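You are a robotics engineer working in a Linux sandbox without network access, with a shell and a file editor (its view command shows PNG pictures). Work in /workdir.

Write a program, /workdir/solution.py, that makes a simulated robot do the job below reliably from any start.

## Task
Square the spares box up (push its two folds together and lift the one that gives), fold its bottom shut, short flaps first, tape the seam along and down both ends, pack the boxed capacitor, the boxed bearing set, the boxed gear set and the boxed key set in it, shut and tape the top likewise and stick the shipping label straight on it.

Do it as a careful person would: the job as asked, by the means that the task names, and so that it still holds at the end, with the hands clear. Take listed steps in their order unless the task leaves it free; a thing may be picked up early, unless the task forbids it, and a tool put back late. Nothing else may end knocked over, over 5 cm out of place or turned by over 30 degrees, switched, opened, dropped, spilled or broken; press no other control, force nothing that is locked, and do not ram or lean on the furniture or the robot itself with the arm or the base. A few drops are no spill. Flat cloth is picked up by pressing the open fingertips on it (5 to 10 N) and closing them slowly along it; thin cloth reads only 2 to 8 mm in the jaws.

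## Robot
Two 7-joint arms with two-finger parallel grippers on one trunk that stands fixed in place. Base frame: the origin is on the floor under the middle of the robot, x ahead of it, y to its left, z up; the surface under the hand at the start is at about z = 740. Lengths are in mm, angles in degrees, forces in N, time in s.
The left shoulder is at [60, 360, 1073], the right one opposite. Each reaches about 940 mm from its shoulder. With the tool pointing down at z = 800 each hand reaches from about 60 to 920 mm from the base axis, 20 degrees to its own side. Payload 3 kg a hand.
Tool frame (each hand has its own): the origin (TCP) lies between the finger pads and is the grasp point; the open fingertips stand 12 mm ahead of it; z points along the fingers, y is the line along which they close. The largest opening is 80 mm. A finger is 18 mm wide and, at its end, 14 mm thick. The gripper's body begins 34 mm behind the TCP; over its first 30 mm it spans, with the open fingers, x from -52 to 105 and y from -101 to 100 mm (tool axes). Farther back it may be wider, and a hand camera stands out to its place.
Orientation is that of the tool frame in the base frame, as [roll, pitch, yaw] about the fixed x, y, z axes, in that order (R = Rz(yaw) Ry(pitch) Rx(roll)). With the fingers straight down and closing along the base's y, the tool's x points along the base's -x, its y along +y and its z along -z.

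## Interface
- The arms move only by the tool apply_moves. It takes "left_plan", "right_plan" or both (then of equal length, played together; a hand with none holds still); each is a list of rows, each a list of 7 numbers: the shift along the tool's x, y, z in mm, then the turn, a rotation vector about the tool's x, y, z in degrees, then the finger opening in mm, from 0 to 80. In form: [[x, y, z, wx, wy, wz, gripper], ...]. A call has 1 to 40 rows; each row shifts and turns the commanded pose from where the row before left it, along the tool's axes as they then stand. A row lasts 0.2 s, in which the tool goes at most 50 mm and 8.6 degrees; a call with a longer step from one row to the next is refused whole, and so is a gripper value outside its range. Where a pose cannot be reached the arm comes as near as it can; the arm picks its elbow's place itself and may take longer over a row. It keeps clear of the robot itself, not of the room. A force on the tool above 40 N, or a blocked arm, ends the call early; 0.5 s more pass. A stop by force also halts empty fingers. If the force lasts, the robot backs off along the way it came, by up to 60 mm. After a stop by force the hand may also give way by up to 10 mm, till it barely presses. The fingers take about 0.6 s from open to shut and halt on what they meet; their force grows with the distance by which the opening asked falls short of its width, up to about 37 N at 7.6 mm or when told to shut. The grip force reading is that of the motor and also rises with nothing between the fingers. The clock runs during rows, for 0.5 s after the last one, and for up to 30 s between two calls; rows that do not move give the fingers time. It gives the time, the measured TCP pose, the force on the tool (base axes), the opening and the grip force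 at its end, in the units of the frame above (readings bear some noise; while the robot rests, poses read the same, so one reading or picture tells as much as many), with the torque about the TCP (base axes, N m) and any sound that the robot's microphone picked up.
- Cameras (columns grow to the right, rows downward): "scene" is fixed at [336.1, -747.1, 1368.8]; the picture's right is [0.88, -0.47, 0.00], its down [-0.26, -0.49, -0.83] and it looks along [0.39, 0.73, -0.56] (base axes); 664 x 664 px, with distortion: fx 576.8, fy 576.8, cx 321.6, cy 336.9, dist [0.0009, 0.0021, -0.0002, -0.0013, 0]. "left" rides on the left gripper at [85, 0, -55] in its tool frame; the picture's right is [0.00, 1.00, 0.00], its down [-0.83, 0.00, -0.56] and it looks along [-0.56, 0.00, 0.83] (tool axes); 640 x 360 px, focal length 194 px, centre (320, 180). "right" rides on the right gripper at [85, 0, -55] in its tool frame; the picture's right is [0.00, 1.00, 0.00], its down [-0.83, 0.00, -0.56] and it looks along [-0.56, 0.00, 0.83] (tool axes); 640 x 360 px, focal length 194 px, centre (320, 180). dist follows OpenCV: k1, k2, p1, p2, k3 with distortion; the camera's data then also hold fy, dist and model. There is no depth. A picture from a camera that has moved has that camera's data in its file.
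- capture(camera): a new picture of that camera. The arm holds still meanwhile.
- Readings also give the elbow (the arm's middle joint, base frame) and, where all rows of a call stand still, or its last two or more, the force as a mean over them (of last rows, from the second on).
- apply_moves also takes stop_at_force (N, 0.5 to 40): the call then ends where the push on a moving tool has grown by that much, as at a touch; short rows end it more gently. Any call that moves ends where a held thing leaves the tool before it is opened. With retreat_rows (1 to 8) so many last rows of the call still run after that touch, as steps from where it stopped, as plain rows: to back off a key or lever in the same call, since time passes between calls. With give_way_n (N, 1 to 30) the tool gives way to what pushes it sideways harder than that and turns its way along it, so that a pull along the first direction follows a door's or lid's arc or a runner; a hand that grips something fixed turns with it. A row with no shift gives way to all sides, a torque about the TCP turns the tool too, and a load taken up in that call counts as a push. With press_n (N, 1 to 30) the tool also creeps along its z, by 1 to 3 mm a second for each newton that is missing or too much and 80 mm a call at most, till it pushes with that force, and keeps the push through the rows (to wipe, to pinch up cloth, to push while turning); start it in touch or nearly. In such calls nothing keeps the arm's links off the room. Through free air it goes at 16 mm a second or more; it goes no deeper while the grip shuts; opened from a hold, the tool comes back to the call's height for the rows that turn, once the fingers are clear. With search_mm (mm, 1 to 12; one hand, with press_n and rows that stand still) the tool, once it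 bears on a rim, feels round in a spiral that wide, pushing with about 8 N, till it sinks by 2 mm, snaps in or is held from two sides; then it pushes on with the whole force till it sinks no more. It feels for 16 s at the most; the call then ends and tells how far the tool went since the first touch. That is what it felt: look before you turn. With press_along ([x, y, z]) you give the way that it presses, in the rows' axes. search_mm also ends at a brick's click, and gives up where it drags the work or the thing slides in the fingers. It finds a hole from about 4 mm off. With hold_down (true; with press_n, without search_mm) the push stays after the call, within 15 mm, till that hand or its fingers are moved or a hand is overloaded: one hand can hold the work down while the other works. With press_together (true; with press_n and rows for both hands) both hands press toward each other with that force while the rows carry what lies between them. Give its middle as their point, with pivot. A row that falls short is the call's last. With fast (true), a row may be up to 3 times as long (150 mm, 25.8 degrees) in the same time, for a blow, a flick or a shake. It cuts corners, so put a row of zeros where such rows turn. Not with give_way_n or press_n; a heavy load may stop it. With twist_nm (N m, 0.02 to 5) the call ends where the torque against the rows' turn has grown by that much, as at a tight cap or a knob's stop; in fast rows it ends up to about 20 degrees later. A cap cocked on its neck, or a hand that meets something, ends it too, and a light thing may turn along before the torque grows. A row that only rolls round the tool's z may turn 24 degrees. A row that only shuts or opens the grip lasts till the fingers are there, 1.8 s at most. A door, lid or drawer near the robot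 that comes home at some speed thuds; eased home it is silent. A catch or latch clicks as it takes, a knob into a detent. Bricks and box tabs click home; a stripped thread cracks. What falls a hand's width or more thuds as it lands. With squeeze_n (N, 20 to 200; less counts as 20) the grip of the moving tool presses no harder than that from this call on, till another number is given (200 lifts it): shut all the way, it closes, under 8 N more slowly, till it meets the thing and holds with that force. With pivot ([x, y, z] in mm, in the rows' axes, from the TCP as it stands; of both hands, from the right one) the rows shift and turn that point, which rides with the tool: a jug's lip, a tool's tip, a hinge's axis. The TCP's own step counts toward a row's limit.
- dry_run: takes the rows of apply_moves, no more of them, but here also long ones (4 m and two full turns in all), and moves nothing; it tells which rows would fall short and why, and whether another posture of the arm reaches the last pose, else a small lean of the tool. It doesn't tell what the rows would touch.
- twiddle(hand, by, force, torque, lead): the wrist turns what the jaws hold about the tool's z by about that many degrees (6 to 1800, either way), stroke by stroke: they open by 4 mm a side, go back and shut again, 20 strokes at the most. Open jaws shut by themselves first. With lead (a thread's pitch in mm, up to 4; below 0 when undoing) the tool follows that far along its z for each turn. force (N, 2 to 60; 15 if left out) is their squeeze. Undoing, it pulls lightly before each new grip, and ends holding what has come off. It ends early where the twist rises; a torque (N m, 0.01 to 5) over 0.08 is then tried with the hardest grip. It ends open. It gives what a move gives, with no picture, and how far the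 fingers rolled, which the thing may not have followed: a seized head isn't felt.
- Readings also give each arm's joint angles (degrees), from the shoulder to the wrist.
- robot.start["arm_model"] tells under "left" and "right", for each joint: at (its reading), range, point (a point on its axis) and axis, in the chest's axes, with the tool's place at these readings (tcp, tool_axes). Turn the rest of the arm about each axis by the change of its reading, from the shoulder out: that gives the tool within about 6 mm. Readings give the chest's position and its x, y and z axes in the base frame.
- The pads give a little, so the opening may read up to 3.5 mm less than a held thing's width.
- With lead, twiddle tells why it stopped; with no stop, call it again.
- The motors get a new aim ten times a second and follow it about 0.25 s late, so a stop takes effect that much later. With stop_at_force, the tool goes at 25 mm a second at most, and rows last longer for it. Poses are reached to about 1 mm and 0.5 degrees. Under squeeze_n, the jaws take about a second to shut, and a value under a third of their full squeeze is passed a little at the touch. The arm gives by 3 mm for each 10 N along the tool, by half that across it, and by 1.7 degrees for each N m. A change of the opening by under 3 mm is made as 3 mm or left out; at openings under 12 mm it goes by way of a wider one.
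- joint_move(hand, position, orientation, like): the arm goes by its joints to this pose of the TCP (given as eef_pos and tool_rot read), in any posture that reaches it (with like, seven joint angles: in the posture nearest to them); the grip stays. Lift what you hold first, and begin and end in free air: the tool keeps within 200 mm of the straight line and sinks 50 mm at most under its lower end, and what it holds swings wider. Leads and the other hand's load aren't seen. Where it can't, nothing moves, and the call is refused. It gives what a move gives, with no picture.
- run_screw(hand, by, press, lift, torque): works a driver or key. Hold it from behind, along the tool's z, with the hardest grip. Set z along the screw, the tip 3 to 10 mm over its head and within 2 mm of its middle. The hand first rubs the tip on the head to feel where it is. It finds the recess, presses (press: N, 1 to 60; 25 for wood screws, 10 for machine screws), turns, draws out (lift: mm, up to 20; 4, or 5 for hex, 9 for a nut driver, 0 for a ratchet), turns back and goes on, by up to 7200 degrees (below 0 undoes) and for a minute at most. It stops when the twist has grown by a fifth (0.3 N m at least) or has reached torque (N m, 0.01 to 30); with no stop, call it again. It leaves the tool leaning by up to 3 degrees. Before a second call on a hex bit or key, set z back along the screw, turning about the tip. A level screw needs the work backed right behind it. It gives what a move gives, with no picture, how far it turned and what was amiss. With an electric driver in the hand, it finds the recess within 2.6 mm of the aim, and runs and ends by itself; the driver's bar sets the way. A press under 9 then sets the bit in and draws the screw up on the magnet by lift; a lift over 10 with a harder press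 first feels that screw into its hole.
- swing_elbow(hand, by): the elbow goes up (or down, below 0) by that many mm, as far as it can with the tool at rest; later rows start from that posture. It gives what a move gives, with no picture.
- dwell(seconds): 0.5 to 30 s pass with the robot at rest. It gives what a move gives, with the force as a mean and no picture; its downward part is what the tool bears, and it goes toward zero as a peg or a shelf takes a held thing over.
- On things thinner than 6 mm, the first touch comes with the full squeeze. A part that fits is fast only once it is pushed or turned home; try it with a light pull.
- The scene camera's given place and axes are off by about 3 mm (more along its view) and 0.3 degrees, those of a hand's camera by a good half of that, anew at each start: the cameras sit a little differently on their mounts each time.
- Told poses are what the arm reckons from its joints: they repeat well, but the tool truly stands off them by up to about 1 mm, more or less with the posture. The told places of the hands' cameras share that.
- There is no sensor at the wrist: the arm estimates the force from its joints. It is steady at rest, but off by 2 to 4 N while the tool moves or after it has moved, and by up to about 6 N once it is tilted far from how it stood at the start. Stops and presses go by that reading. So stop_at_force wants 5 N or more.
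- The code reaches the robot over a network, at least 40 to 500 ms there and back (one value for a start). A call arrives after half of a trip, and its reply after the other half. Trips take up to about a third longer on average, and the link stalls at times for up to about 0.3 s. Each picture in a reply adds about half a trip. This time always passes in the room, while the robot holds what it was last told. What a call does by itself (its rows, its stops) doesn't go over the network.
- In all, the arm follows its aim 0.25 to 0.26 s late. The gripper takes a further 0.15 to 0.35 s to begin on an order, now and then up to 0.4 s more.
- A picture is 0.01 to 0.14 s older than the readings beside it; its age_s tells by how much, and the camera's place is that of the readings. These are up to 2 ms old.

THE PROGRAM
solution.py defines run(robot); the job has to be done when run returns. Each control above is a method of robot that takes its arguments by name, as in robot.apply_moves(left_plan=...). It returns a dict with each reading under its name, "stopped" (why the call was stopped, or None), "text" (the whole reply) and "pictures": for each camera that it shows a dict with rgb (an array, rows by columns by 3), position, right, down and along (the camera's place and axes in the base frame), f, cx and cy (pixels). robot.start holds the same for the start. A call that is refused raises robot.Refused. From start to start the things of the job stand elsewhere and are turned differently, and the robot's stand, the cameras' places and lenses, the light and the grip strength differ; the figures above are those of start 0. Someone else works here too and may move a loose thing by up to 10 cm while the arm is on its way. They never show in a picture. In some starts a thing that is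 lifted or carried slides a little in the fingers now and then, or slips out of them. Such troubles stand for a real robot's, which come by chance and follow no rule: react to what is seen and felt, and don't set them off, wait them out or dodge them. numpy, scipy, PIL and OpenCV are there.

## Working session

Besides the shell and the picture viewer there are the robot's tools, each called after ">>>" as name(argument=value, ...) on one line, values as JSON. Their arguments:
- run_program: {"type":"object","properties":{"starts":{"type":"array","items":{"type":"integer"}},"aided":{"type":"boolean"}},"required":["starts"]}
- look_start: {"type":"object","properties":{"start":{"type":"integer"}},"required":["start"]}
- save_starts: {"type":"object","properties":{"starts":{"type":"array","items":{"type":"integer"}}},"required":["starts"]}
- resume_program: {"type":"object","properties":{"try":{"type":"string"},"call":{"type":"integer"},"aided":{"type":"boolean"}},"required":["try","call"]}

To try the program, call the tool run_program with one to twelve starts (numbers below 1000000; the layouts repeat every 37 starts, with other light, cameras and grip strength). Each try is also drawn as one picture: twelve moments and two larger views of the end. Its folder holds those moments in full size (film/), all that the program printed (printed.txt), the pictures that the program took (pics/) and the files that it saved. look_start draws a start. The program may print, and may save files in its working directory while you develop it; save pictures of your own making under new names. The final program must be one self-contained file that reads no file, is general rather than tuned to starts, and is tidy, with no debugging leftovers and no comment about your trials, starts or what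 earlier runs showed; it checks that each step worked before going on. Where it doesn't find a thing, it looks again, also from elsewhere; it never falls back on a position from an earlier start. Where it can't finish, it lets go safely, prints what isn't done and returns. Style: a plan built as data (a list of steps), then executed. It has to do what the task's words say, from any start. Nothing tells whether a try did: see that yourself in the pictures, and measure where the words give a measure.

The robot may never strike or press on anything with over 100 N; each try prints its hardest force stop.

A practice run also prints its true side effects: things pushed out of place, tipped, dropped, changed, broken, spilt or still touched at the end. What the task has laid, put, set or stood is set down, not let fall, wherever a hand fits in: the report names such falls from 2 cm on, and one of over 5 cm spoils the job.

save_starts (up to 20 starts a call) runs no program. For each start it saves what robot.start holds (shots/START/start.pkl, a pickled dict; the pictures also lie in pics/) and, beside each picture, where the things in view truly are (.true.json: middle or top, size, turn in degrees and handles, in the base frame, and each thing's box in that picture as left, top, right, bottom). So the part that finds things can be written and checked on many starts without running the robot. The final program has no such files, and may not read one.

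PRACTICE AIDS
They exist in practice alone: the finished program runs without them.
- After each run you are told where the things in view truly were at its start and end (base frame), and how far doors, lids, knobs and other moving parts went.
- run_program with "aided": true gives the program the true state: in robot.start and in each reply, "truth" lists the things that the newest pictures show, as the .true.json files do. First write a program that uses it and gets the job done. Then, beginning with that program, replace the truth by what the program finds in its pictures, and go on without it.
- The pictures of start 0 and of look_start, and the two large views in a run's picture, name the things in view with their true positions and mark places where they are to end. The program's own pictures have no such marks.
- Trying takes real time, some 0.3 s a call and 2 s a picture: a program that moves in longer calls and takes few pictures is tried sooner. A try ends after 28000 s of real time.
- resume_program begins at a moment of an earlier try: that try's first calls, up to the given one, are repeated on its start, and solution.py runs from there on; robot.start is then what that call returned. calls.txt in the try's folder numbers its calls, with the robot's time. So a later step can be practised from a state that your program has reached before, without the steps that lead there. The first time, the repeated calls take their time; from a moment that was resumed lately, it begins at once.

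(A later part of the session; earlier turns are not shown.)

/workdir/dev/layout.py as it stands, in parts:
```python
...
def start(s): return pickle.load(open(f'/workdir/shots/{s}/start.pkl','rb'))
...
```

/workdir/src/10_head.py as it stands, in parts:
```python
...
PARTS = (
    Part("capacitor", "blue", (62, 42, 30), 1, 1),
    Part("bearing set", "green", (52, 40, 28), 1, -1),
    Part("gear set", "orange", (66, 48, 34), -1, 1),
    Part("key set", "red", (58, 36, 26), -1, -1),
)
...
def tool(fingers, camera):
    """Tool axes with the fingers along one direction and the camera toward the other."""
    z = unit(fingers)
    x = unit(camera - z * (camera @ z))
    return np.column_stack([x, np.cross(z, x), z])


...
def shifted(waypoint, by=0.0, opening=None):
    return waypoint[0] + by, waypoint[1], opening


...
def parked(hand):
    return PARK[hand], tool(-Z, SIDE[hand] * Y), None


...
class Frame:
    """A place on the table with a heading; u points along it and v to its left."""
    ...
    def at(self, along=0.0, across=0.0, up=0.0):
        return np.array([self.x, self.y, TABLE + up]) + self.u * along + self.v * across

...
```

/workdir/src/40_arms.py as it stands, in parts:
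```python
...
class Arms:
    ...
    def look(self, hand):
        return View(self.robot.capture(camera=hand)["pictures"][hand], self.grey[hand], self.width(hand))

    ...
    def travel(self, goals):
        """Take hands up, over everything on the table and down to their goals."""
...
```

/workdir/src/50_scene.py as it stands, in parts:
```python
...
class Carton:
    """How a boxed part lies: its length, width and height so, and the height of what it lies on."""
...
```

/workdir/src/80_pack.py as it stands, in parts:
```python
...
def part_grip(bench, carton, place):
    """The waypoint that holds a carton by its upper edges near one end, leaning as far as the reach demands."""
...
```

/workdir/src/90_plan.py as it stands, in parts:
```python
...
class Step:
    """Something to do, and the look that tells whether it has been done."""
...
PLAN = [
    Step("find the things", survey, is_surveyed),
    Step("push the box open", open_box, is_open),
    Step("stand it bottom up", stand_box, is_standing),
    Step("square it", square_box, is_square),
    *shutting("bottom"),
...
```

```bash
cd /workdir && cat dev/harness.py dev/x.py dev/build.sh dev/vis.py dev/layout.py dev/log.sh dev/show.py dev/ed.py
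```

```text
# ======== DEV HARNESS
import pickle as _pk, glob as _glob, sys as _sys, json as _json
np.set_printoptions(precision=1,suppress=True,linewidth=200)
_T={}
class _Proxy:
    def __init__(s,robot,n,start):
        s._r=robot; s.n=n; s.start=start; s.Refused=robot.Refused; s.t=0; s.log=open('log.txt','w'); s.raw=open('raw.pkl','wb')
    def __getattr__(s,name):
        f=getattr(s._r,name)
        def call(**kw):
            try: r=f(**kw)
            except s.Refused as e:
                s.log.write(f'REFUSED {name} {e}\n'); s.log.flush(); print('   refused',name,str(e)[:120]); raise
            s.n+=1; s.t=r.get('time',s.t)
            if name=='capture' and s.t!=getattr(s,'__dict__').get('tt'): _T.clear(); s.tt=s.t
            for t in r.get('truth',[]): _T[t['name'].replace('spares box ','')]=t
            who=[]; fr=_sys._getframe(1)
            while fr and len(who)<4:
                if fr.f_code.co_name not in('move','go','both','<lambda>','<dictcomp>','<listcomp>'): who.append(f'{fr.f_code.co_name}:{fr.f_lineno}')
                fr=fr.f_back
            L=f"{s.n} t{s.t} {name} {'<'.join(who[:3])}"
            if name=='capture':
                L+=' '+kw['camera']
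                if 'truth' in r: _pk.dump(dict(_T),open(f'truth_{s.n}.pkl','wb'))
            elif 'left_eef_pos' in r:
                L+=''.join(f" | {h[0]} {np.array(r[h+'_eef_pos'])} F{np.array(r[h+'_ft_force'])} w{r[h+'_width']}" for h in HANDS)
            if 'left_eef_pos' in r: _pk.dump((s.n,kw,{k:v for k,v in r.items() if k!='pictures'}),s.raw); s.raw.flush()
            ex=[l for l in r['text'].split('\n') if l and not l.startswith(('time','left_','right_','chest','left joints','right joints','hardest','stops so far'))] if name!='capture' else []
            if r.get('stopped'): L+=f" STOP {r['stopped']}"
            s.log.write(L+''.join('\n      >> '+l[:300] for l in ex)+'\n'); s.log.flush()
            return r
        return call
def _truth(bench):
    t=_T.get('spares box')
    if not t or bench.box is None: return ''
    g=lambda n:round(_T.get(n,{}).get('now',-99)); a=t['yaw']; cor=_T.get('left wall',{}).get('now',90)
    c=Frame(*t['centre'][:2],a); s=-1 if bench.stance==UPRIGHT else 1
    c=c.moved(76.75*cos(cor),0 if bench.stance==LYING else s*76.75*sin(cor)); e='top' if bench.stance==UPRIGHT else 'bottom'
    return f"e{np.array([bench.box.x-c.x,bench.box.y-c.y,wrap(bench.box.yaw-a,180)])} {np.round(astuple(bench.form)).astype(int)}/{cor} {[g(f'{w} {e} flap') for w in('left','right','front','back')]}".replace('  ',' ').replace(', ',' ')
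_fit,_refine=fit,refine
def fit(*a,**k):
    r=_fit(*a,**k); _ROBOT.log.write(f'      fit {np.array(astuple(r[0]))} q{r[1]:.2f}\n'); return r
def refine(*a,**k):
    r=_refine(*a,**k); _ROBOT.log.write(f'      fit refined {np.array(astuple(r[0]))} {r[1]} q{r[2]:.2f}\n'); return r
def run(robot):
    global _ROBOT
    first=0
    if DEV_RESUME:
        d=_glob.glob(f'/workdir/runs/{DEV_RESUME[0]}_*')[0]; st=_pk.load(open(f'{d}/state_{DEV_RESUME[1]}.pkl','rb')); first=DEV_RESUME[1]
        _ROBOT=_Proxy(robot,st['n'],st['start']); bench=Bench(_ROBOT); bench.arms.aim=st['aim']; bench.arms.reply=st['reply']
        def back(v): return globals()[v[0]](*v[1:]) if isinstance(v,tuple) and v[:1] in(('Frame',),('Form',),('Stance',)) else Frame(*v[1:]) if isinstance(v,tuple) and v[:1]==('F',) else {k:back(x) for k,x in v.items()} if isinstance(v,dict) else v
        bench.__dict__.update(back(st['bench']))
        if 'form' not in st['bench']: bench.stance,bench.form=BOTTOM_UP,Form(90,65)
    else:
        _ROBOT=_Proxy(robot,0,robot.start); bench=Bench(_ROBOT)
    def flat(v): return (type(v).__name__,*astuple(v)) if isinstance(v,(Frame,Form,Stance)) else {k:flat(x) for k,x in v.items()} if isinstance(v,dict) else v
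    def save(i): _pk.dump(dict(n=_ROBOT.n,start=dict(_ROBOT.start),aim=bench.arms.aim,reply=dict(bench.arms.reply),bench=flat({k:v for k,v in bench.__dict__.items() if k not in("arms","views")})),open(f'state_{i}.pkl','wb'))
    for i,step in enumerate(PLAN):
        if i<first: continue
        save(i)
        if i>=DEV_STOP: break
        _ROBOT.log.write(f'== {i} {step.name}\n'); n0=_ROBOT.n
        ok=attempt(bench,replace(step,tries=min(step.tries,DEV_TRIES)))
        print(f'{i}@{n0} {step.name[:14]} t{_ROBOT.t:.0f}',_truth(bench))
        if not ok: print('FAILED'); return
    save(len(PLAN)); print('end @',_ROBOT.n)
def collect(bench):
    arms=bench.arms
    bench.views_from(470,-50,410)
    b=_T['picking board']; arms.travel({'left':(np.array([*b['centre'][:2],1020.])-X*60,tool(-Z,-X),80)}); arms.look('left')
    for part in PARTS:
        t=_T['boxed '+part.name]; g=part_grip(bench,Carton(part.size,12),Frame(*t['centre'][:2],t['yaw']))
        arms.travel({'left':shifted(g,120*Z,80)}); arms.look('left')
    t=_T['shipping label']; label=Frame(*t['centre'][:2],t['yaw']+90)
    arms.travel({'right':(label.at(-60,40,215),tool(-Z,label.v),80)}); arms.look('right')
PLAN[0]=Step("collect",collect,lambda b:True)
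#!/bin/bash
# build.sh final | build.sh dev [stop=99] [tries=3] [resume_run resume_step] [extra.py]
cd /workdir; cat src/*.py > solution.py
if [ "$1" != final ]; then
  cat dev/harness.py >> solution.py
  R=None; [ -n "$4" ] && [ "$4" != - ] && R="('$4',$5)" && python3 -c "
import pickle,glob; d=glob.glob('/workdir/runs/$4_*')[0]; print('resume',d.split('/')[-1],'call',pickle.load(open(d+'/state_$5.pkl','rb'))['n'])"
  echo "DEV_STOP=${2:-99}; DEV_TRIES=${3:-3}; DEV_RESUME=$R" >> solution.py
  [ -n "$6" ] && cat $6 >> solution.py
fi
python3 -c "import ast;ast.parse(open('solution.py').read())"; python3 -m pyflakes solution.py 2>/dev/null | head
import sys; sys.path.insert(0,'/workdir/dev')
import data; from data import truth,load,sheet,glob,json,ortho
exec(''.join(open(f).read() for f in sorted(glob.glob('/workdir/src/[123]*.py'))))
np.set_printoptions(precision=1,suppress=True,linewidth=200)
def draw(pic,view,items):
    im=pic['rgb'].copy()
    for shape,fr in items:
        for p in shape: cv2.polylines(im,[np.round(view.pixels(fr.place(p))*16).astype(np.int32)],True,(255,0,255),1,cv2.LINE_AA,4)
    return im
def err(fr,x,y,yaw,per=360): return np.array([fr.x-x,fr.y-y,wrap(fr.yaw-yaw,per)])
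import pickle,os,re
def shots(run):
    """[(call, camera, picture, view, truth, line)] of a run"""
    d=glob.glob(f'/workdir/runs/{run}_*')[0]; L=open(d+'/log.txt').read().split('\n'); out=[]; w={'left':80,'right':80}; caps=[]
    for l in L:
        m=re.findall(r' w([-\d.]+)',l)
        if len(m)==2: w=dict(zip(HANDS,map(float,m)))
        if ' capture ' in l: caps.append((int(l.split()[0]),l.split()[-1],dict(w),l))
    f=sorted(glob.glob(d+'/pics/*.png'),key=lambda p:int(os.path.basename(p).split('_')[0])); f=[p for p in f if not os.path.basename(p).startswith('000')][-len(caps):]
    S=pickle.load(open(sorted(glob.glob(d+'/state_*.pkl'))[0],'rb'))['start']
    for (n,c,w,l),p in zip(caps,f):
        assert c in p,(c,p); P=load(p); t=f'{d}/truth_{n}.pkl'
        out.append((n,c,P,View(P,hand_grey(S['pictures'][c]),w[c]) if c in HANDS else None,pickle.load(open(t,'rb')) if os.path.exists(t) else None,l))
    return out
def truebox(T):
    c=np.mean([T[w+' wall']['centre'] for w in('left','right')],axis=0); return Frame(c[0],c[1],T['spares box']['yaw']),c[2]-740
import sys; sys.path.insert(0,'/workdir/dev'); from vis import *
exec(''.join(open(f).read() for f in sorted(glob.glob('/workdir/src/[4-8]*.py'))))
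def start(s): return pickle.load(open(f'/workdir/shots/{s}/start.pkl','rb'))
def fr(t,by=0): return Frame(*t['centre'][:2],t['yaw']+by)
def views(s):
    S=start(s); return {h:View(S['pictures'][h],hand_grey(S['pictures'][h]),80) for h in HANDS}
class _R: pass
def bench_of(s):
    L=pickle.load(open('/workdir/dev/layouts.pkl','rb'))[s]; r=_R(); r.start=start(s); b=Bench(r); b.edge=L['edge']
    b.places={k:Frame(*v) for k,v in L.items() if k!='edge'}; return b
#!/bin/bash
# log.sh run [from] [to] [f]: calls from..to of a run's log
d=$(ls -d /workdir/runs/$1* | tail -1)
awk -v a=${2:-0} -v b=${3:-9999} -v f=${4:-0} '/^[0-9]+ t/{n=$1} (n>=a&&n<=b){ if($1=="fit"&&f==0) next; print}' $d/log.txt | sed -E 's/apply_moves //; s/<attempt:[0-9]+//; s/<run:[0-9]+//; s/ +/ /g; s/\[ /[/g; s/\. / /g' | cut -c1-200
import sys,glob; sys.path.insert(0,'/workdir/dev')
from geo import *
# usage: show.py run cams idx cols scale
d=sorted(glob.glob('/workdir/runs/'+(sys.argv[1] if sys.argv[1]!='-' else '')+'*'))[-1]+'/'
f=sorted([p for p in glob.glob(d+'pics/*.png') if p.split('_')[-1][0] in sys.argv[2]],key=lambda p:int(p.split('/')[-1].split('_')[0]))
f=eval('f['+sys.argv[3]+']') if ':' in sys.argv[3] else [f[int(i)] for i in sys.argv[3].split(',')]
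print([p.split('/')[-1][:-4] for p in f]); sheet(f,int(sys.argv[4]),scale=float(sys.argv[5]))
def sub(p,a,b,n=None):
    p='/workdir/src/'+p; s=open(p).read(); assert a in s,(p,a); open(p,'w').write(s.replace(a,b))
def cut(p,a,b,new):
    p='/workdir/src/'+p; s=open(p).read(); i=s.index(a); j=s.index(b,i) if b else len(s); open(p,'w').write(s[:i]+new+s[j:])
```

>>> run_program(starts=[5,10,16,17,28,35], aided=true)

```text
start 5: the program crashed; ended at 4 s after 3 calls; force stops 0; side effects: none; picture: runs/051_start5/film.png
truly, at the start (base frame, mm): spares box middle [550.0, -41.0, 742.0], turned -116.0 degrees; boxed capacitor middle [643.0, 406.0, 767.0], turned -102.0 degrees; spares box inside top [510.0, -21.0, 818.0], turned -116.0 degrees; boxed bearing set middle [622.0, 306.0, 766.0], turned -96.0 degrees; boxed gear set middle [747.0, 388.0, 769.0], turned -107.0 degrees; boxed key set middle [735.0, 286.0, 765.0], turned -90.0 degrees; shipping label middle [736.0, -181.0, 815.0], turned -103.0 degrees; spares box back top flap middle [563.0, -215.0, 751.0], turned to 0.0 degrees (shut 90.0, open 0.0); spares box back wall middle [483.0, -175.0, 751.0], turned to 178.0 degrees (shut 90.0, open 0.0); spares box front top flap middle [630.0, -80.0, 742.0], turned to 0.0 degrees (shut 90.0, open 0.0); spares box left top flap middle [642.0, -47.0, 748.0], turned to 0.0 degrees (shut 90.0, open 0.0); spares box left wall middle [566.0, -9.0, 748.0], turned to 2.0 degrees (shut 90.0, open 0.0); spares box right top flap middle [544.0, -244.0, 744.0], turned to -0.0 degrees (shut 90.0, open 0.0); spares box right wall middle [468.0, -207.0, 744.0], turned to 2.0 degrees (shut 90.0, open 0.0); spares box back bottom flap middle [404.0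, -136.0, 751.0], turned to 0.0 degrees (shut 90.0, open 0.0); spares box front bottom flap middle [470.0, -1.0, 742.0], turned to 0.0 degrees (shut 90.0, open 0.0)
truly, at the end (base frame, mm): boxed capacitor middle [643.0, 406.0, 767.0], turned -102.0 degrees; spares box inside top [510.0, -21.0, 818.0], turned -116.0 degrees; boxed bearing set middle [622.0, 306.0, 766.0], turned -96.0 degrees; boxed gear set middle [747.0, 388.0, 769.0], turned -107.0 degrees; boxed key set middle [735.0, 286.0, 765.0], turned -90.0 degrees; shipping label middle [736.0, -181.0, 815.0], turned -103.0 degrees; red tape gun middle [545.0, -409.0, 769.0], turned -24.0 degrees; spares box right wall middle [468.0, -207.0, 744.0], turned to 2.0 degrees (shut 90.0, open 0.0); spares box right top flap middle [544.0, -244.0, 744.0], turned to -0.0 degrees (shut 90.0, open 0.0); spares box back wall middle [483.0, -175.0, 751.0], turned to 178.0 degrees (shut 90.0, open 0.0); spares box back top flap middle [563.0, -215.0, 751.0], turned to 0.0 degrees (shut 90.0, open 0.0); spares box right bottom flap middle [392.0, -169.0, 744.0], turned to -0.0 degrees (shut 90.0, open 0.0); spares box back bottom flap middle [404.0, -136.0, 751.0], turned to 0.0 degrees (shut 90.0, open 0.0); spares box left bottom flap middle [489.0, 28.0, 748.0], turned to 0.0 degrees (shut 90.0, open 0.0)
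truly, parts that move: spares box back top flap turns from 90 (shut) to 0 (open) degrees: 0 at the start, 0 to 0 on the way, 0 at the end; spares box back wall turns from 90 (shut) to 0 (open) degrees: 178 at the start, 178 to 178 on the way, 178 at the end; spares box front top flap turns from 90 (shut) to 0 (open) degrees: 0 at the start, 0 to 0 on the way, 0 at the end; spares box left top flap turns from 90 (shut) to 0 (open) degrees: 0 at the start, 0 to 0 on the way, 0 at the end; spares box left wall turns from 90 (shut) to 0 (open) degrees: 2 at the start, 2 to 2 on the way, 2 at the end; spares box right top flap turns from 90 (shut) to 0 (open) degrees: -0 at the start, -0 to -0 on the way, -0 at the end; spares box right wall turns from 90 (shut) to 0 (open) degrees: 2 at the start, 2 to 2 on the way, 2 at the end; spares box back bottom flap turns from 90 (shut) to 0 (open) degrees: 0 at the start, 0 to 0 on the way, 0 at the end
Traceback (most recent call last):
  File "solution.py", line 1543, in run
    ok=attempt(bench,replace(step,tries=min(step.tries,DEV_TRIES)))
  File "solution.py", line 1460, in attempt
    step.action(bench, *step.arguments)
    ~~~~~~~~~~~^^^^^^^^^^^^^^^^^^^^^^^^
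  File "solution.py", line 1551, in collect
    b=_T['picking board']; arms.travel({'left':(np.array([*b['centre'][:2],1020.])-X*60,tool(-Z,-X),80)}); arms.look('left')
      ~~^^^^^^^^^^^^^^^^^
KeyError: 'picking board'

start 10: the program crashed; ended at 4 s after 3 calls; force stops 0; side effects: none; picture: runs/051_start10/film.png
truly, at the start (base frame, mm): spares box middle [638.0, -17.0, 742.0], turned -97.0 degrees; boxed capacitor middle [794.0, 269.0, 767.0], turned 67.0 degrees; spares box inside top [593.0, -12.0, 818.0], turned -97.0 degrees; boxed bearing set middle [833.0, 363.0, 766.0], turned 73.0 degrees; boxed gear set middle [696.0, 307.0, 769.0], turned 62.0 degrees; boxed key set middle [726.0, 404.0, 765.0], turned 79.0 degrees; shipping label middle [932.0, -271.0, 815.0], turned -76.0 degrees; spares box back bottom flap middle [530.0, -155.0, 751.0], turned to 0.0 degrees (shut 90.0, open 0.0); spares box back wall middle [619.0, -166.0, 751.0], turned to 178.0 degrees (shut 90.0, open 0.0); spares box front bottom flap middle [549.0, -6.0, 742.0], turned to 0.0 degrees (shut 90.0, open 0.0); spares box left bottom flap middle [558.0, 28.0, 748.0], turned to 0.0 degrees (shut 90.0, open 0.0); spares box back top flap middle [707.0, -177.0, 751.0], turned to 0.0 degrees (shut 90.0, open 0.0); spares box left wall middle [642.0, 18.0, 748.0], turned to 2.0 degrees (shut 90.0, open 0.0); spares box front top flap middle [726.0, -28.0, 742.0], turned to 0.0 degrees (shut 90.0, open 0.0); spares box left top flap middle [726.0, 7.0, 748.0], turned to 0.0 degrees (shut 90.0, open 0.0); red tape gun middle [677.0, -430.0, 769.0], turned 21.0 degrees
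truly, at the end (base frame, mm): spares box middle [638.0, -17.0, 742.0], turned -97.0 degrees; boxed capacitor middle [794.0, 269.0, 767.0], turned 67.0 degrees; spares box inside top [593.0, -12.0, 818.0], turned -97.0 degrees; boxed bearing set middle [833.0, 363.0, 766.0], turned 73.0 degrees; boxed gear set middle [696.0, 307.0, 769.0], turned 62.0 degrees; boxed key set middle [726.0, 404.0, 765.0], turned 79.0 degrees; shipping label middle [932.0, -271.0, 815.0], turned -76.0 degrees; spares box back bottom flap middle [530.0, -155.0, 751.0], turned to 0.0 degrees (shut 90.0, open 0.0); spares box left bottom flap middle [558.0, 28.0, 748.0], turned to 0.0 degrees (shut 90.0, open 0.0); spares box back wall middle [619.0, -166.0, 751.0], turned to 178.0 degrees (shut 90.0, open 0.0)
truly, parts that move: spares box back bottom flap turns from 90 (shut) to 0 (open) degrees: 0 at the start, 0 to 0 on the way, 0 at the end; spares box back wall turns from 90 (shut) to 0 (open) degrees: 178 at the start, 178 to 178 on the way, 178 at the end; spares box front bottom flap turns from 90 (shut) to 0 (open) degrees: 0 at the start, 0 to 0 on the way, 0 at the end; spares box left bottom flap turns from 90 (shut) to 0 (open) degrees: 0 at the start, 0 to 0 on the way, 0 at the end; spares box back top flap turns from 90 (shut) to 0 (open) degrees: 0 at the start, 0 to 0 on the way, 0 at the end; spares box left wall turns from 90 (shut) to 0 (open) degrees: 2 at the start, 2 to 2 on the way, 2 at the end; spares box front top flap turns from 90 (shut) to 0 (open) degrees: 0 at the start, 0 to 0 on the way, 0 at the end; spares box left top flap turns from 90 (shut) to 0 (open) degrees: 0 at the start, 0 to 0 on the way, 0 at the end
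Traceback (most recent call last):
  File "solution.py", line 1543, in run
    ok=attempt(bench,replace(step,tries=min(step.tries,DEV_TRIES)))
  File "solution.py", line 1460, in attempt
    step.action(bench, *step.arguments)
    ~~~~~~~~~~~^^^^^^^^^^^^^^^^^^^^^^^^
  File "solution.py", line 1551, in collect
    b=_T['picking board']; arms.travel({'left':(np.array([*b['centre'][:2],1020.])-X*60,tool(-Z,-X),80)}); arms.look('left')
      ~~^^^^^^^^^^^^^^^^^
KeyError: 'picking board'

start 16: the program crashed; ended at 3 s after 3 calls; force stops 0; side effects: none; picture: runs/051_start16/film.png
truly, at the start (base frame, mm): spares box middle [675.0, 11.0, 742.0], turned -133.0 degrees; boxed capacitor middle [573.0, 406.0, 767.0], turned -104.0 degrees; spares box inside top [643.0, 41.0, 818.0], turned -133.0 degrees; boxed bearing set middle [548.0, 307.0, 766.0], turned -99.0 degrees; boxed gear set middle [676.0, 382.0, 769.0], turned -109.0 degrees; boxed key set middle [660.0, 281.0, 765.0], turned -93.0 degrees; shipping label middle [876.0, -267.0, 815.0], turned -125.0 degrees; spares box back bottom flap middle [508.0, -39.0, 751.0], turned to 0.0 degrees (shut 90.0, open 0.0); spares box right bottom flap middle [487.0, -67.0, 744.0], turned to -0.0 degrees (shut 90.0, open 0.0); spares box back wall middle [573.0, -99.0, 751.0], turned to 178.0 degrees (shut 90.0, open 0.0); spares box back top flap middle [638.0, -160.0, 751.0], turned to 0.0 degrees (shut 90.0, open 0.0); spares box front bottom flap middle [610.0, 71.0, 742.0], turned to 0.0 degrees (shut 90.0, open 0.0); picking board middle [617.0, 345.0, 746.0], turned -102.0 degrees; spares box left bottom flap middle [637.0, 94.0, 748.0], turned to 0.0 degrees (shut 90.0, open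 0.0); spares box left wall middle [699.0, 36.0, 748.0], turned to 2.0 degrees (shut 90.0, open 0.0); spares box front top flap middle [740.0, -50.0, 742.0], turned to 0.0 degrees (shut 90.0, open 0.0)
truly, at the end (base frame, mm): spares box middle [675.0, 11.0, 742.0], turned -133.0 degrees; boxed capacitor middle [573.0, 406.0, 767.0], turned -104.0 degrees; spares box inside top [643.0, 41.0, 818.0], turned -133.0 degrees; boxed bearing set middle [548.0, 307.0, 766.0], turned -99.0 degrees; boxed gear set middle [676.0, 382.0, 769.0], turned -109.0 degrees; boxed key set middle [660.0, 281.0, 765.0], turned -93.0 degrees; shipping label middle [876.0, -267.0, 815.0], turned -125.0 degrees; spares box left bottom flap middle [637.0, 94.0, 748.0], turned to 0.0 degrees (shut 90.0, open 0.0); spares box front bottom flap middle [610.0, 71.0, 742.0], turned to 0.0 degrees (shut 90.0, open 0.0)
truly, parts that move: spares box back bottom flap turns from 90 (shut) to 0 (open) degrees: 0 at the start, 0 to 0 on the way, 0 at the end; spares box right bottom flap turns from 90 (shut) to 0 (open) degrees: -0 at the start, -0 to -0 on the way, -0 at the end; spares box back wall turns from 90 (shut) to 0 (open) degrees: 178 at the start, 178 to 178 on the way, 178 at the end; spares box back top flap turns from 90 (shut) to 0 (open) degrees: 0 at the start, 0 to 0 on the way, 0 at the end; spares box front bottom flap turns from 90 (shut) to 0 (open) degrees: 0 at the start, 0 to 0 on the way, 0 at the end; spares box left bottom flap turns from 90 (shut) to 0 (open) degrees: 0 at the start, 0 to 0 on the way, 0 at the end; spares box left wall turns from 90 (shut) to 0 (open) degrees: 2 at the start, 2 to 2 on the way, 2 at the end; spares box front top flap turns from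 90 (shut) to 0 (open) degrees: 0 at the start, 0 to 0 on the way, 0 at the end
Traceback (most recent call last):
  File "solution.py", line 1543, in run
    ok=attempt(bench,replace(step,tries=min(step.tries,DEV_TRIES)))
  File "solution.py", line 1460, in attempt
    step.action(bench, *step.arguments)
    ~~~~~~~~~~~^^^^^^^^^^^^^^^^^^^^^^^^
  File "solution.py", line 1551, in collect
    b=_T['picking board']; arms.travel({'left':(np.array([*b['centre'][:2],1020.])-X*60,tool(-Z,-X),80)}); arms.look('left')
      ~~^^^^^^^^^^^^^^^^^
KeyError: 'picking board'

start 17: the program crashed; ended at 2 s after 3 calls; force stops 0; side effects: none; picture: runs/051_start17/film.png
truly, at the start (base frame, mm): spares box middle [726.0, -21.0, 742.0], turned -84.0 degrees; boxed capacitor middle [707.0, 300.0, 767.0], turned -79.0 degrees; spares box inside top [682.0, -25.0, 818.0], turned -84.0 degrees; boxed bearing set middle [725.0, 200.0, 766.0], turned -74.0 degrees; boxed gear set middle [809.0, 323.0, 769.0], turned -84.0 degrees; boxed key set middle [838.0, 224.0, 765.0], turned -68.0 degrees; shipping label middle [949.0, -295.0, 815.0], turned -90.0 degrees; spares box back bottom flap middle [653.0, -179.0, 751.0], turned to 0.0 degrees (shut 90.0, open 0.0); spares box right bottom flap middle [661.0, -213.0, 744.0], turned to -0.0 degrees (shut 90.0, open 0.0); spares box back wall middle [742.0, -170.0, 751.0], turned to 178.0 degrees (shut 90.0, open 0.0); spares box right wall middle [745.0, -205.0, 744.0], turned to 2.0 degrees (shut 90.0, open 0.0); spares box front bottom flap middle [638.0, -30.0, 742.0], turned to 0.0 degrees (shut 90.0, open 0.0); spares box left bottom flap middle [638.0, 6.0, 748.0], turned to 0.0 degrees (shut 90.0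, open 0.0); spares box left wall middle [722.0, 14.0, 748.0], turned to 2.0 degrees (shut 90.0, open 0.0); spares box back top flap middle [830.0, -160.0, 751.0], turned to 0.0 degrees (shut 90.0, open 0.0); spares box right top flap middle [830.0, -196.0, 744.0], turned to -0.0 degrees (shut 90.0, open 0.0)
truly, at the end (base frame, mm): boxed capacitor middle [707.0, 300.0, 767.0], turned -79.0 degrees; spares box inside top [682.0, -25.0, 818.0], turned -84.0 degrees; boxed bearing set middle [725.0, 200.0, 766.0], turned -74.0 degrees; boxed gear set middle [809.0, 323.0, 769.0], turned -84.0 degrees; boxed key set middle [838.0, 224.0, 765.0], turned -68.0 degrees; shipping label middle [949.0, -295.0, 815.0], turned -90.0 degrees
truly, parts that move: spares box back bottom flap turns from 90 (shut) to 0 (open) degrees: 0 at the start, 0 to 0 on the way, 0 at the end; spares box right bottom flap turns from 90 (shut) to 0 (open) degrees: -0 at the start, -0 to -0 on the way, -0 at the end; spares box back wall turns from 90 (shut) to 0 (open) degrees: 178 at the start, 178 to 178 on the way, 178 at the end; spares box right wall turns from 90 (shut) to 0 (open) degrees: 2 at the start, 2 to 2 on the way, 2 at the end; spares box front bottom flap turns from 90 (shut) to 0 (open) degrees: 0 at the start, 0 to 0 on the way, 0 at the end; spares box left bottom flap turns from 90 (shut) to 0 (open) degrees: 0 at the start, 0 to 0 on the way, 0 at the end; spares box left wall turns from 90 (shut) to 0 (open) degrees: 2 at the start, 2 to 2 on the way, 2 at the end; spares box back top flap turns from 90 (shut) to 0 (open) degrees: 0 at the start, 0 to 0 on the way, 0 at the end
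Traceback (most recent call last):
  File "solution.py", line 1543, in run
    ok=attempt(bench,replace(step,tries=min(step.tries,DEV_TRIES)))
  File "solution.py", line 1460, in attempt
    step.action(bench, *step.arguments)
    ~~~~~~~~~~~^^^^^^^^^^^^^^^^^^^^^^^^
  File "solution.py", line 1551, in collect
    b=_T['picking board']; arms.travel({'left':(np.array([*b['centre'][:2],1020.])-X*60,tool(-Z,-X),80)}); arms.look('left')
      ~~^^^^^^^^^^^^^^^^^
KeyError: 'picking board'

start 28: the program crashed; ended at 2 s after 3 calls; force stops 0; side effects: none; picture: runs/051_start28/film.png
truly, at the start (base frame, mm): boxed capacitor middle [748.0, 340.0, 767.0], turned -94.0 degrees; spares box inside top [650.0, -53.0, 818.0], turned -111.0 degrees; boxed bearing set middle [741.0, 238.0, 766.0], turned -88.0 degrees; boxed gear set middle [853.0, 337.0, 769.0], turned -99.0 degrees; boxed key set middle [856.0, 234.0, 765.0], turned -82.0 degrees; shipping label middle [901.0, -241.0, 815.0], turned -69.0 degrees; spares box back bottom flap middle [554.0, -177.0, 751.0], turned to 0.0 degrees (shut 90.0, open 0.0); spares box right bottom flap middle [545.0, -211.0, 744.0], turned to -0.0 degrees (shut 90.0, open 0.0); spares box back wall middle [637.0, -209.0, 751.0], turned to 178.0 degrees (shut 90.0, open 0.0); spares box front bottom flap middle [608.0, -37.0, 742.0], turned to 0.0 degrees (shut 90.0, open 0.0); spares box right wall middle [624.0, -242.0, 744.0], turned to 2.0 degrees (shut 90.0, open 0.0); spares box left bottom flap middle [625.0, -6.0, 748.0], turned to 0.0 degrees (shut 90.0, open 0.0); spares box left wall middle [704.0, -37.0, 748.0], turned to 2.0 degrees (shut 90.0, open 0.0); spares box back top flap middle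 [719.0, -241.0, 751.0], turned to 0.0 degrees (shut 90.0, open 0.0); spares box right top flap middle [703.0, -273.0, 744.0], turned to -0.0 degrees (shut 90.0, open 0.0); spares box front top flap middle [774.0, -102.0, 742.0], turned to 0.0 degrees (shut 90.0, open 0.0)
truly, at the end (base frame, mm): boxed capacitor middle [748.0, 340.0, 767.0], turned -94.0 degrees; spares box inside top [650.0, -53.0, 818.0], turned -111.0 degrees; boxed bearing set middle [741.0, 238.0, 766.0], turned -88.0 degrees; boxed gear set middle [853.0, 337.0, 769.0], turned -99.0 degrees; boxed key set middle [856.0, 234.0, 765.0], turned -82.0 degrees; shipping label middle [901.0, -241.0, 815.0], turned -69.0 degrees; spares box right bottom flap middle [545.0, -211.0, 744.0], turned to -0.0 degrees (shut 90.0, open 0.0); spares box back bottom flap middle [554.0, -177.0, 751.0], turned to 0.0 degrees (shut 90.0, open 0.0); spares box right wall middle [624.0, -242.0, 744.0], turned to 2.0 degrees (shut 90.0, open 0.0); spares box back wall middle [637.0, -209.0, 751.0], turned to 178.0 degrees (shut 90.0, open 0.0)
truly, parts that move: spares box back bottom flap turns from 90 (shut) to 0 (open) degrees: 0 at the start, 0 to 0 on the way, 0 at the end; spares box right bottom flap turns from 90 (shut) to 0 (open) degrees: -0 at the start, -0 to -0 on the way, -0 at the end; spares box back wall turns from 90 (shut) to 0 (open) degrees: 178 at the start, 178 to 178 on the way, 178 at the end; spares box front bottom flap turns from 90 (shut) to 0 (open) degrees: 0 at the start, 0 to 0 on the way, 0 at the end; spares box right wall turns from 90 (shut) to 0 (open) degrees: 2 at the start, 2 to 2 on the way, 2 at the end; spares box left bottom flap turns from 90 (shut) to 0 (open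) degrees: 0 at the start, 0 to 0 on the way, 0 at the end; spares box left wall turns from 90 (shut) to 0 (open) degrees: 2 at the start, 2 to 2 on the way, 2 at the end; spares box back top flap turns from 90 (shut) to 0 (open) degrees: 0 at the start, 0 to 0 on the way, 0 at the end
Traceback (most recent call last):
  File "solution.py", line 1543, in run
    ok=attempt(bench,replace(step,tries=min(step.tries,DEV_TRIES)))
  File "solution.py", line 1460, in attempt
    step.action(bench, *step.arguments)
    ~~~~~~~~~~~^^^^^^^^^^^^^^^^^^^^^^^^
  File "solution.py", line 1551, in collect
    b=_T['picking board']; arms.travel({'left':(np.array([*b['centre'][:2],1020.])-X*60,tool(-Z,-X),80)}); arms.look('left')
      ~~^^^^^^^^^^^^^^^^^
KeyError: 'picking board'

start 35: the program crashed; ended at 5 s after 3 calls; force stops 0; side effects: none; picture: runs/051_start35/film.png
truly, at the start (base frame, mm): spares box middle [675.0, -120.0, 742.0], turned -90.0 degrees; boxed capacitor middle [797.0, 250.0, 767.0], turned -123.0 degrees; spares box inside top [630.0, -120.0, 818.0], turned -90.0 degrees; boxed bearing set middle [741.0, 165.0, 766.0], turned -118.0 degrees; boxed gear set middle [886.0, 195.0, 769.0], turned -128.0 degrees; boxed key set middle [839.0, 104.0, 765.0], turned -112.0 degrees; shipping label middle [899.0, -345.0, 815.0], turned -90.0 degrees; spares box back bottom flap middle [586.0, -270.0, 751.0], turned to 0.0 degrees (shut 90.0, open 0.0); spares box back wall middle [675.0, -270.0, 751.0], turned to 178.0 degrees (shut 90.0, open 0.0); red tape gun middle [686.0, -490.0, 769.0], turned 0.0 degrees; spares box back top flap middle [764.0, -270.0, 751.0], turned to 0.0 degrees (shut 90.0, open 0.0); spares box front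 bottom flap middle [586.0, -120.0, 742.0], turned to 0.0 degrees (shut 90.0, open 0.0); spares box left bottom flap middle [590.0, -85.0, 748.0], turned to 0.0 degrees (shut 90.0, open 0.0); spares box left wall middle [675.0, -85.0, 748.0], turned to 2.0 degrees (shut 90.0, open 0.0); spares box front top flap middle [764.0, -120.0, 742.0], turned to 0.0 degrees (shut 90.0, open 0.0); spares box left top flap middle [760.0, -85.0, 748.0], turned to 0.0 degrees (shut 90.0, open 0.0)
truly, at the end (base frame, mm): spares box middle [675.0, -120.0, 742.0], turned -90.0 degrees; boxed capacitor middle [797.0, 250.0, 767.0], turned -123.0 degrees; spares box inside top [630.0, -120.0, 818.0], turned -90.0 degrees; boxed bearing set middle [741.0, 165.0, 766.0], turned -118.0 degrees; boxed gear set middle [886.0, 195.0, 769.0], turned -128.0 degrees; boxed key set middle [839.0, 104.0, 765.0], turned -112.0 degrees; shipping label middle [899.0, -345.0, 815.0], turned -90.0 degrees; spares box back bottom flap middle [586.0, -270.0, 751.0], turned to 0.0 degrees (shut 90.0, open 0.0); spares box back wall middle [675.0, -270.0, 751.0], turned to 178.0 degrees (shut 90.0, open 0.0)
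truly, parts that move: spares box back bottom flap turns from 90 (shut) to 0 (open) degrees: 0 at the start, 0 to 0 on the way, 0 at the end; spares box back wall turns from 90 (shut) to 0 (open) degrees: 178 at the start, 178 to 178 on the way, 178 at the end; spares box back top flap turns from 90 (shut) to 0 (open) degrees: 0 at the start, 0 to 0 on the way, 0 at the end; spares box front bottom flap turns from 90 (shut) to 0 (open) degrees: 0 at the start, 0 to 0 on the way, 0 at the end; spares box left bottom flap turns from 90 (shut) to 0 (open) degrees: 0 at the start, 0 to 0 on the way, 0 at the end; spares box left wall turns from 90 (shut) to 0 (open) degrees: 2 at the start, 2 to 2 on the way, 2 at the end; spares box front top flap turns from 90 (shut) to 0 (open) degrees: 0 at the start, 0 to 0 on the way, 0 at the end; spares box left top flap turns from 90 (shut) to 0 (open) degrees: 0 at the start, 0 to 0 on the way, 0 at the end
Traceback (most recent call last):
  File "solution.py", line 1543, in run
    ok=attempt(bench,replace(step,tries=min(step.tries,DEV_TRIES)))
  File "solution.py", line 1460, in attempt
    step.action(bench, *step.arguments)
    ~~~~~~~~~~~^^^^^^^^^^^^^^^^^^^^^^^^
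  File "solution.py", line 1551, in collect
    b=_T['picking board']; arms.travel({'left':(np.array([*b['centre'][:2],1020.])-X*60,tool(-Z,-X),80)}); arms.look('left')
      ~~^^^^^^^^^^^^^^^^^
KeyError: 'picking board'
```

```bash
cd /workdir && cat > dev/x.py <<'EOF'
def collect(bench):
    arms=bench.arms
    T={t['name']:t for t in arms.robot.start['truth']}
    c=np.mean([T['boxed '+p.name]['centre'][:2] for p in PARTS],axis=0)
    arms.travel({'left':(np.array([*c,1000.])-X*50,tool(-Z,-X),80),'right':parked('right')}); arms.look('left')
    for part in PARTS:
        t=T['boxed '+part.name]; g=part_grip(bench,Carton(part.size,12),Frame(*t['centre'][:2],t['yaw']))
        arms.travel({'left':shifted(g,120*Z,80)}); arms.look('left')
    t=T['shipping label']; label=Frame(*t['centre'][:2],t['yaw']+90)
    arms.travel({'left':parked('left')})
    arms.travel({'right':(label.at(-60,40,215),tool(-Z,label.v),80)}); arms.look('right')
PLAN[0]=Step("collect",collect,lambda b:True)
EOF
dev/build.sh dev 1 1 - - dev/x.py; ls runs/051_start5 runs/051_start5/pics; stat -c '%y %n' runs/051_start*/log.txt runs/051_start*/film.png
```

```text
runs/051_start5:
calls.txt
film
film.png
log.txt
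pics
printed.txt
raw.pkl
solution.py
state_0.pkl
truth_2.pkl
truth_3.pkl

runs/051_start5/pics:
000_left.json
000_left.png
000_right.json
000_right.png
000_scene.json
000_scene.png
002_left.json
002_left.png
003_right.json
003_right.png
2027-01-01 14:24:24.161042286 +0000 runs/051_start10/log.txt
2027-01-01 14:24:38.066210202 +0000 runs/051_start16/log.txt
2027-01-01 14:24:37.785984972 +0000 runs/051_start17/log.txt
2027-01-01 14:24:23.260268062 +0000 runs/051_start28/log.txt
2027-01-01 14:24:25.118893941 +0000 runs/051_start35/log.txt
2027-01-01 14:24:24.864899930 +0000 runs/051_start5/log.txt
1970-01-01 00:00:00.000000000 +0000 runs/051_start10/film.png
1970-01-01 00:00:00.000000000 +0000 runs/051_start16/film.png
1970-01-01 00:00:00.000000000 +0000 runs/051_start17/film.png
1970-01-01 00:00:00.000000000 +0000 runs/051_start28/film.png
1970-01-01 00:00:00.000000000 +0000 runs/051_start35/film.png
1970-01-01 00:00:00.000000000 +0000 runs/051_start5/film.png
```

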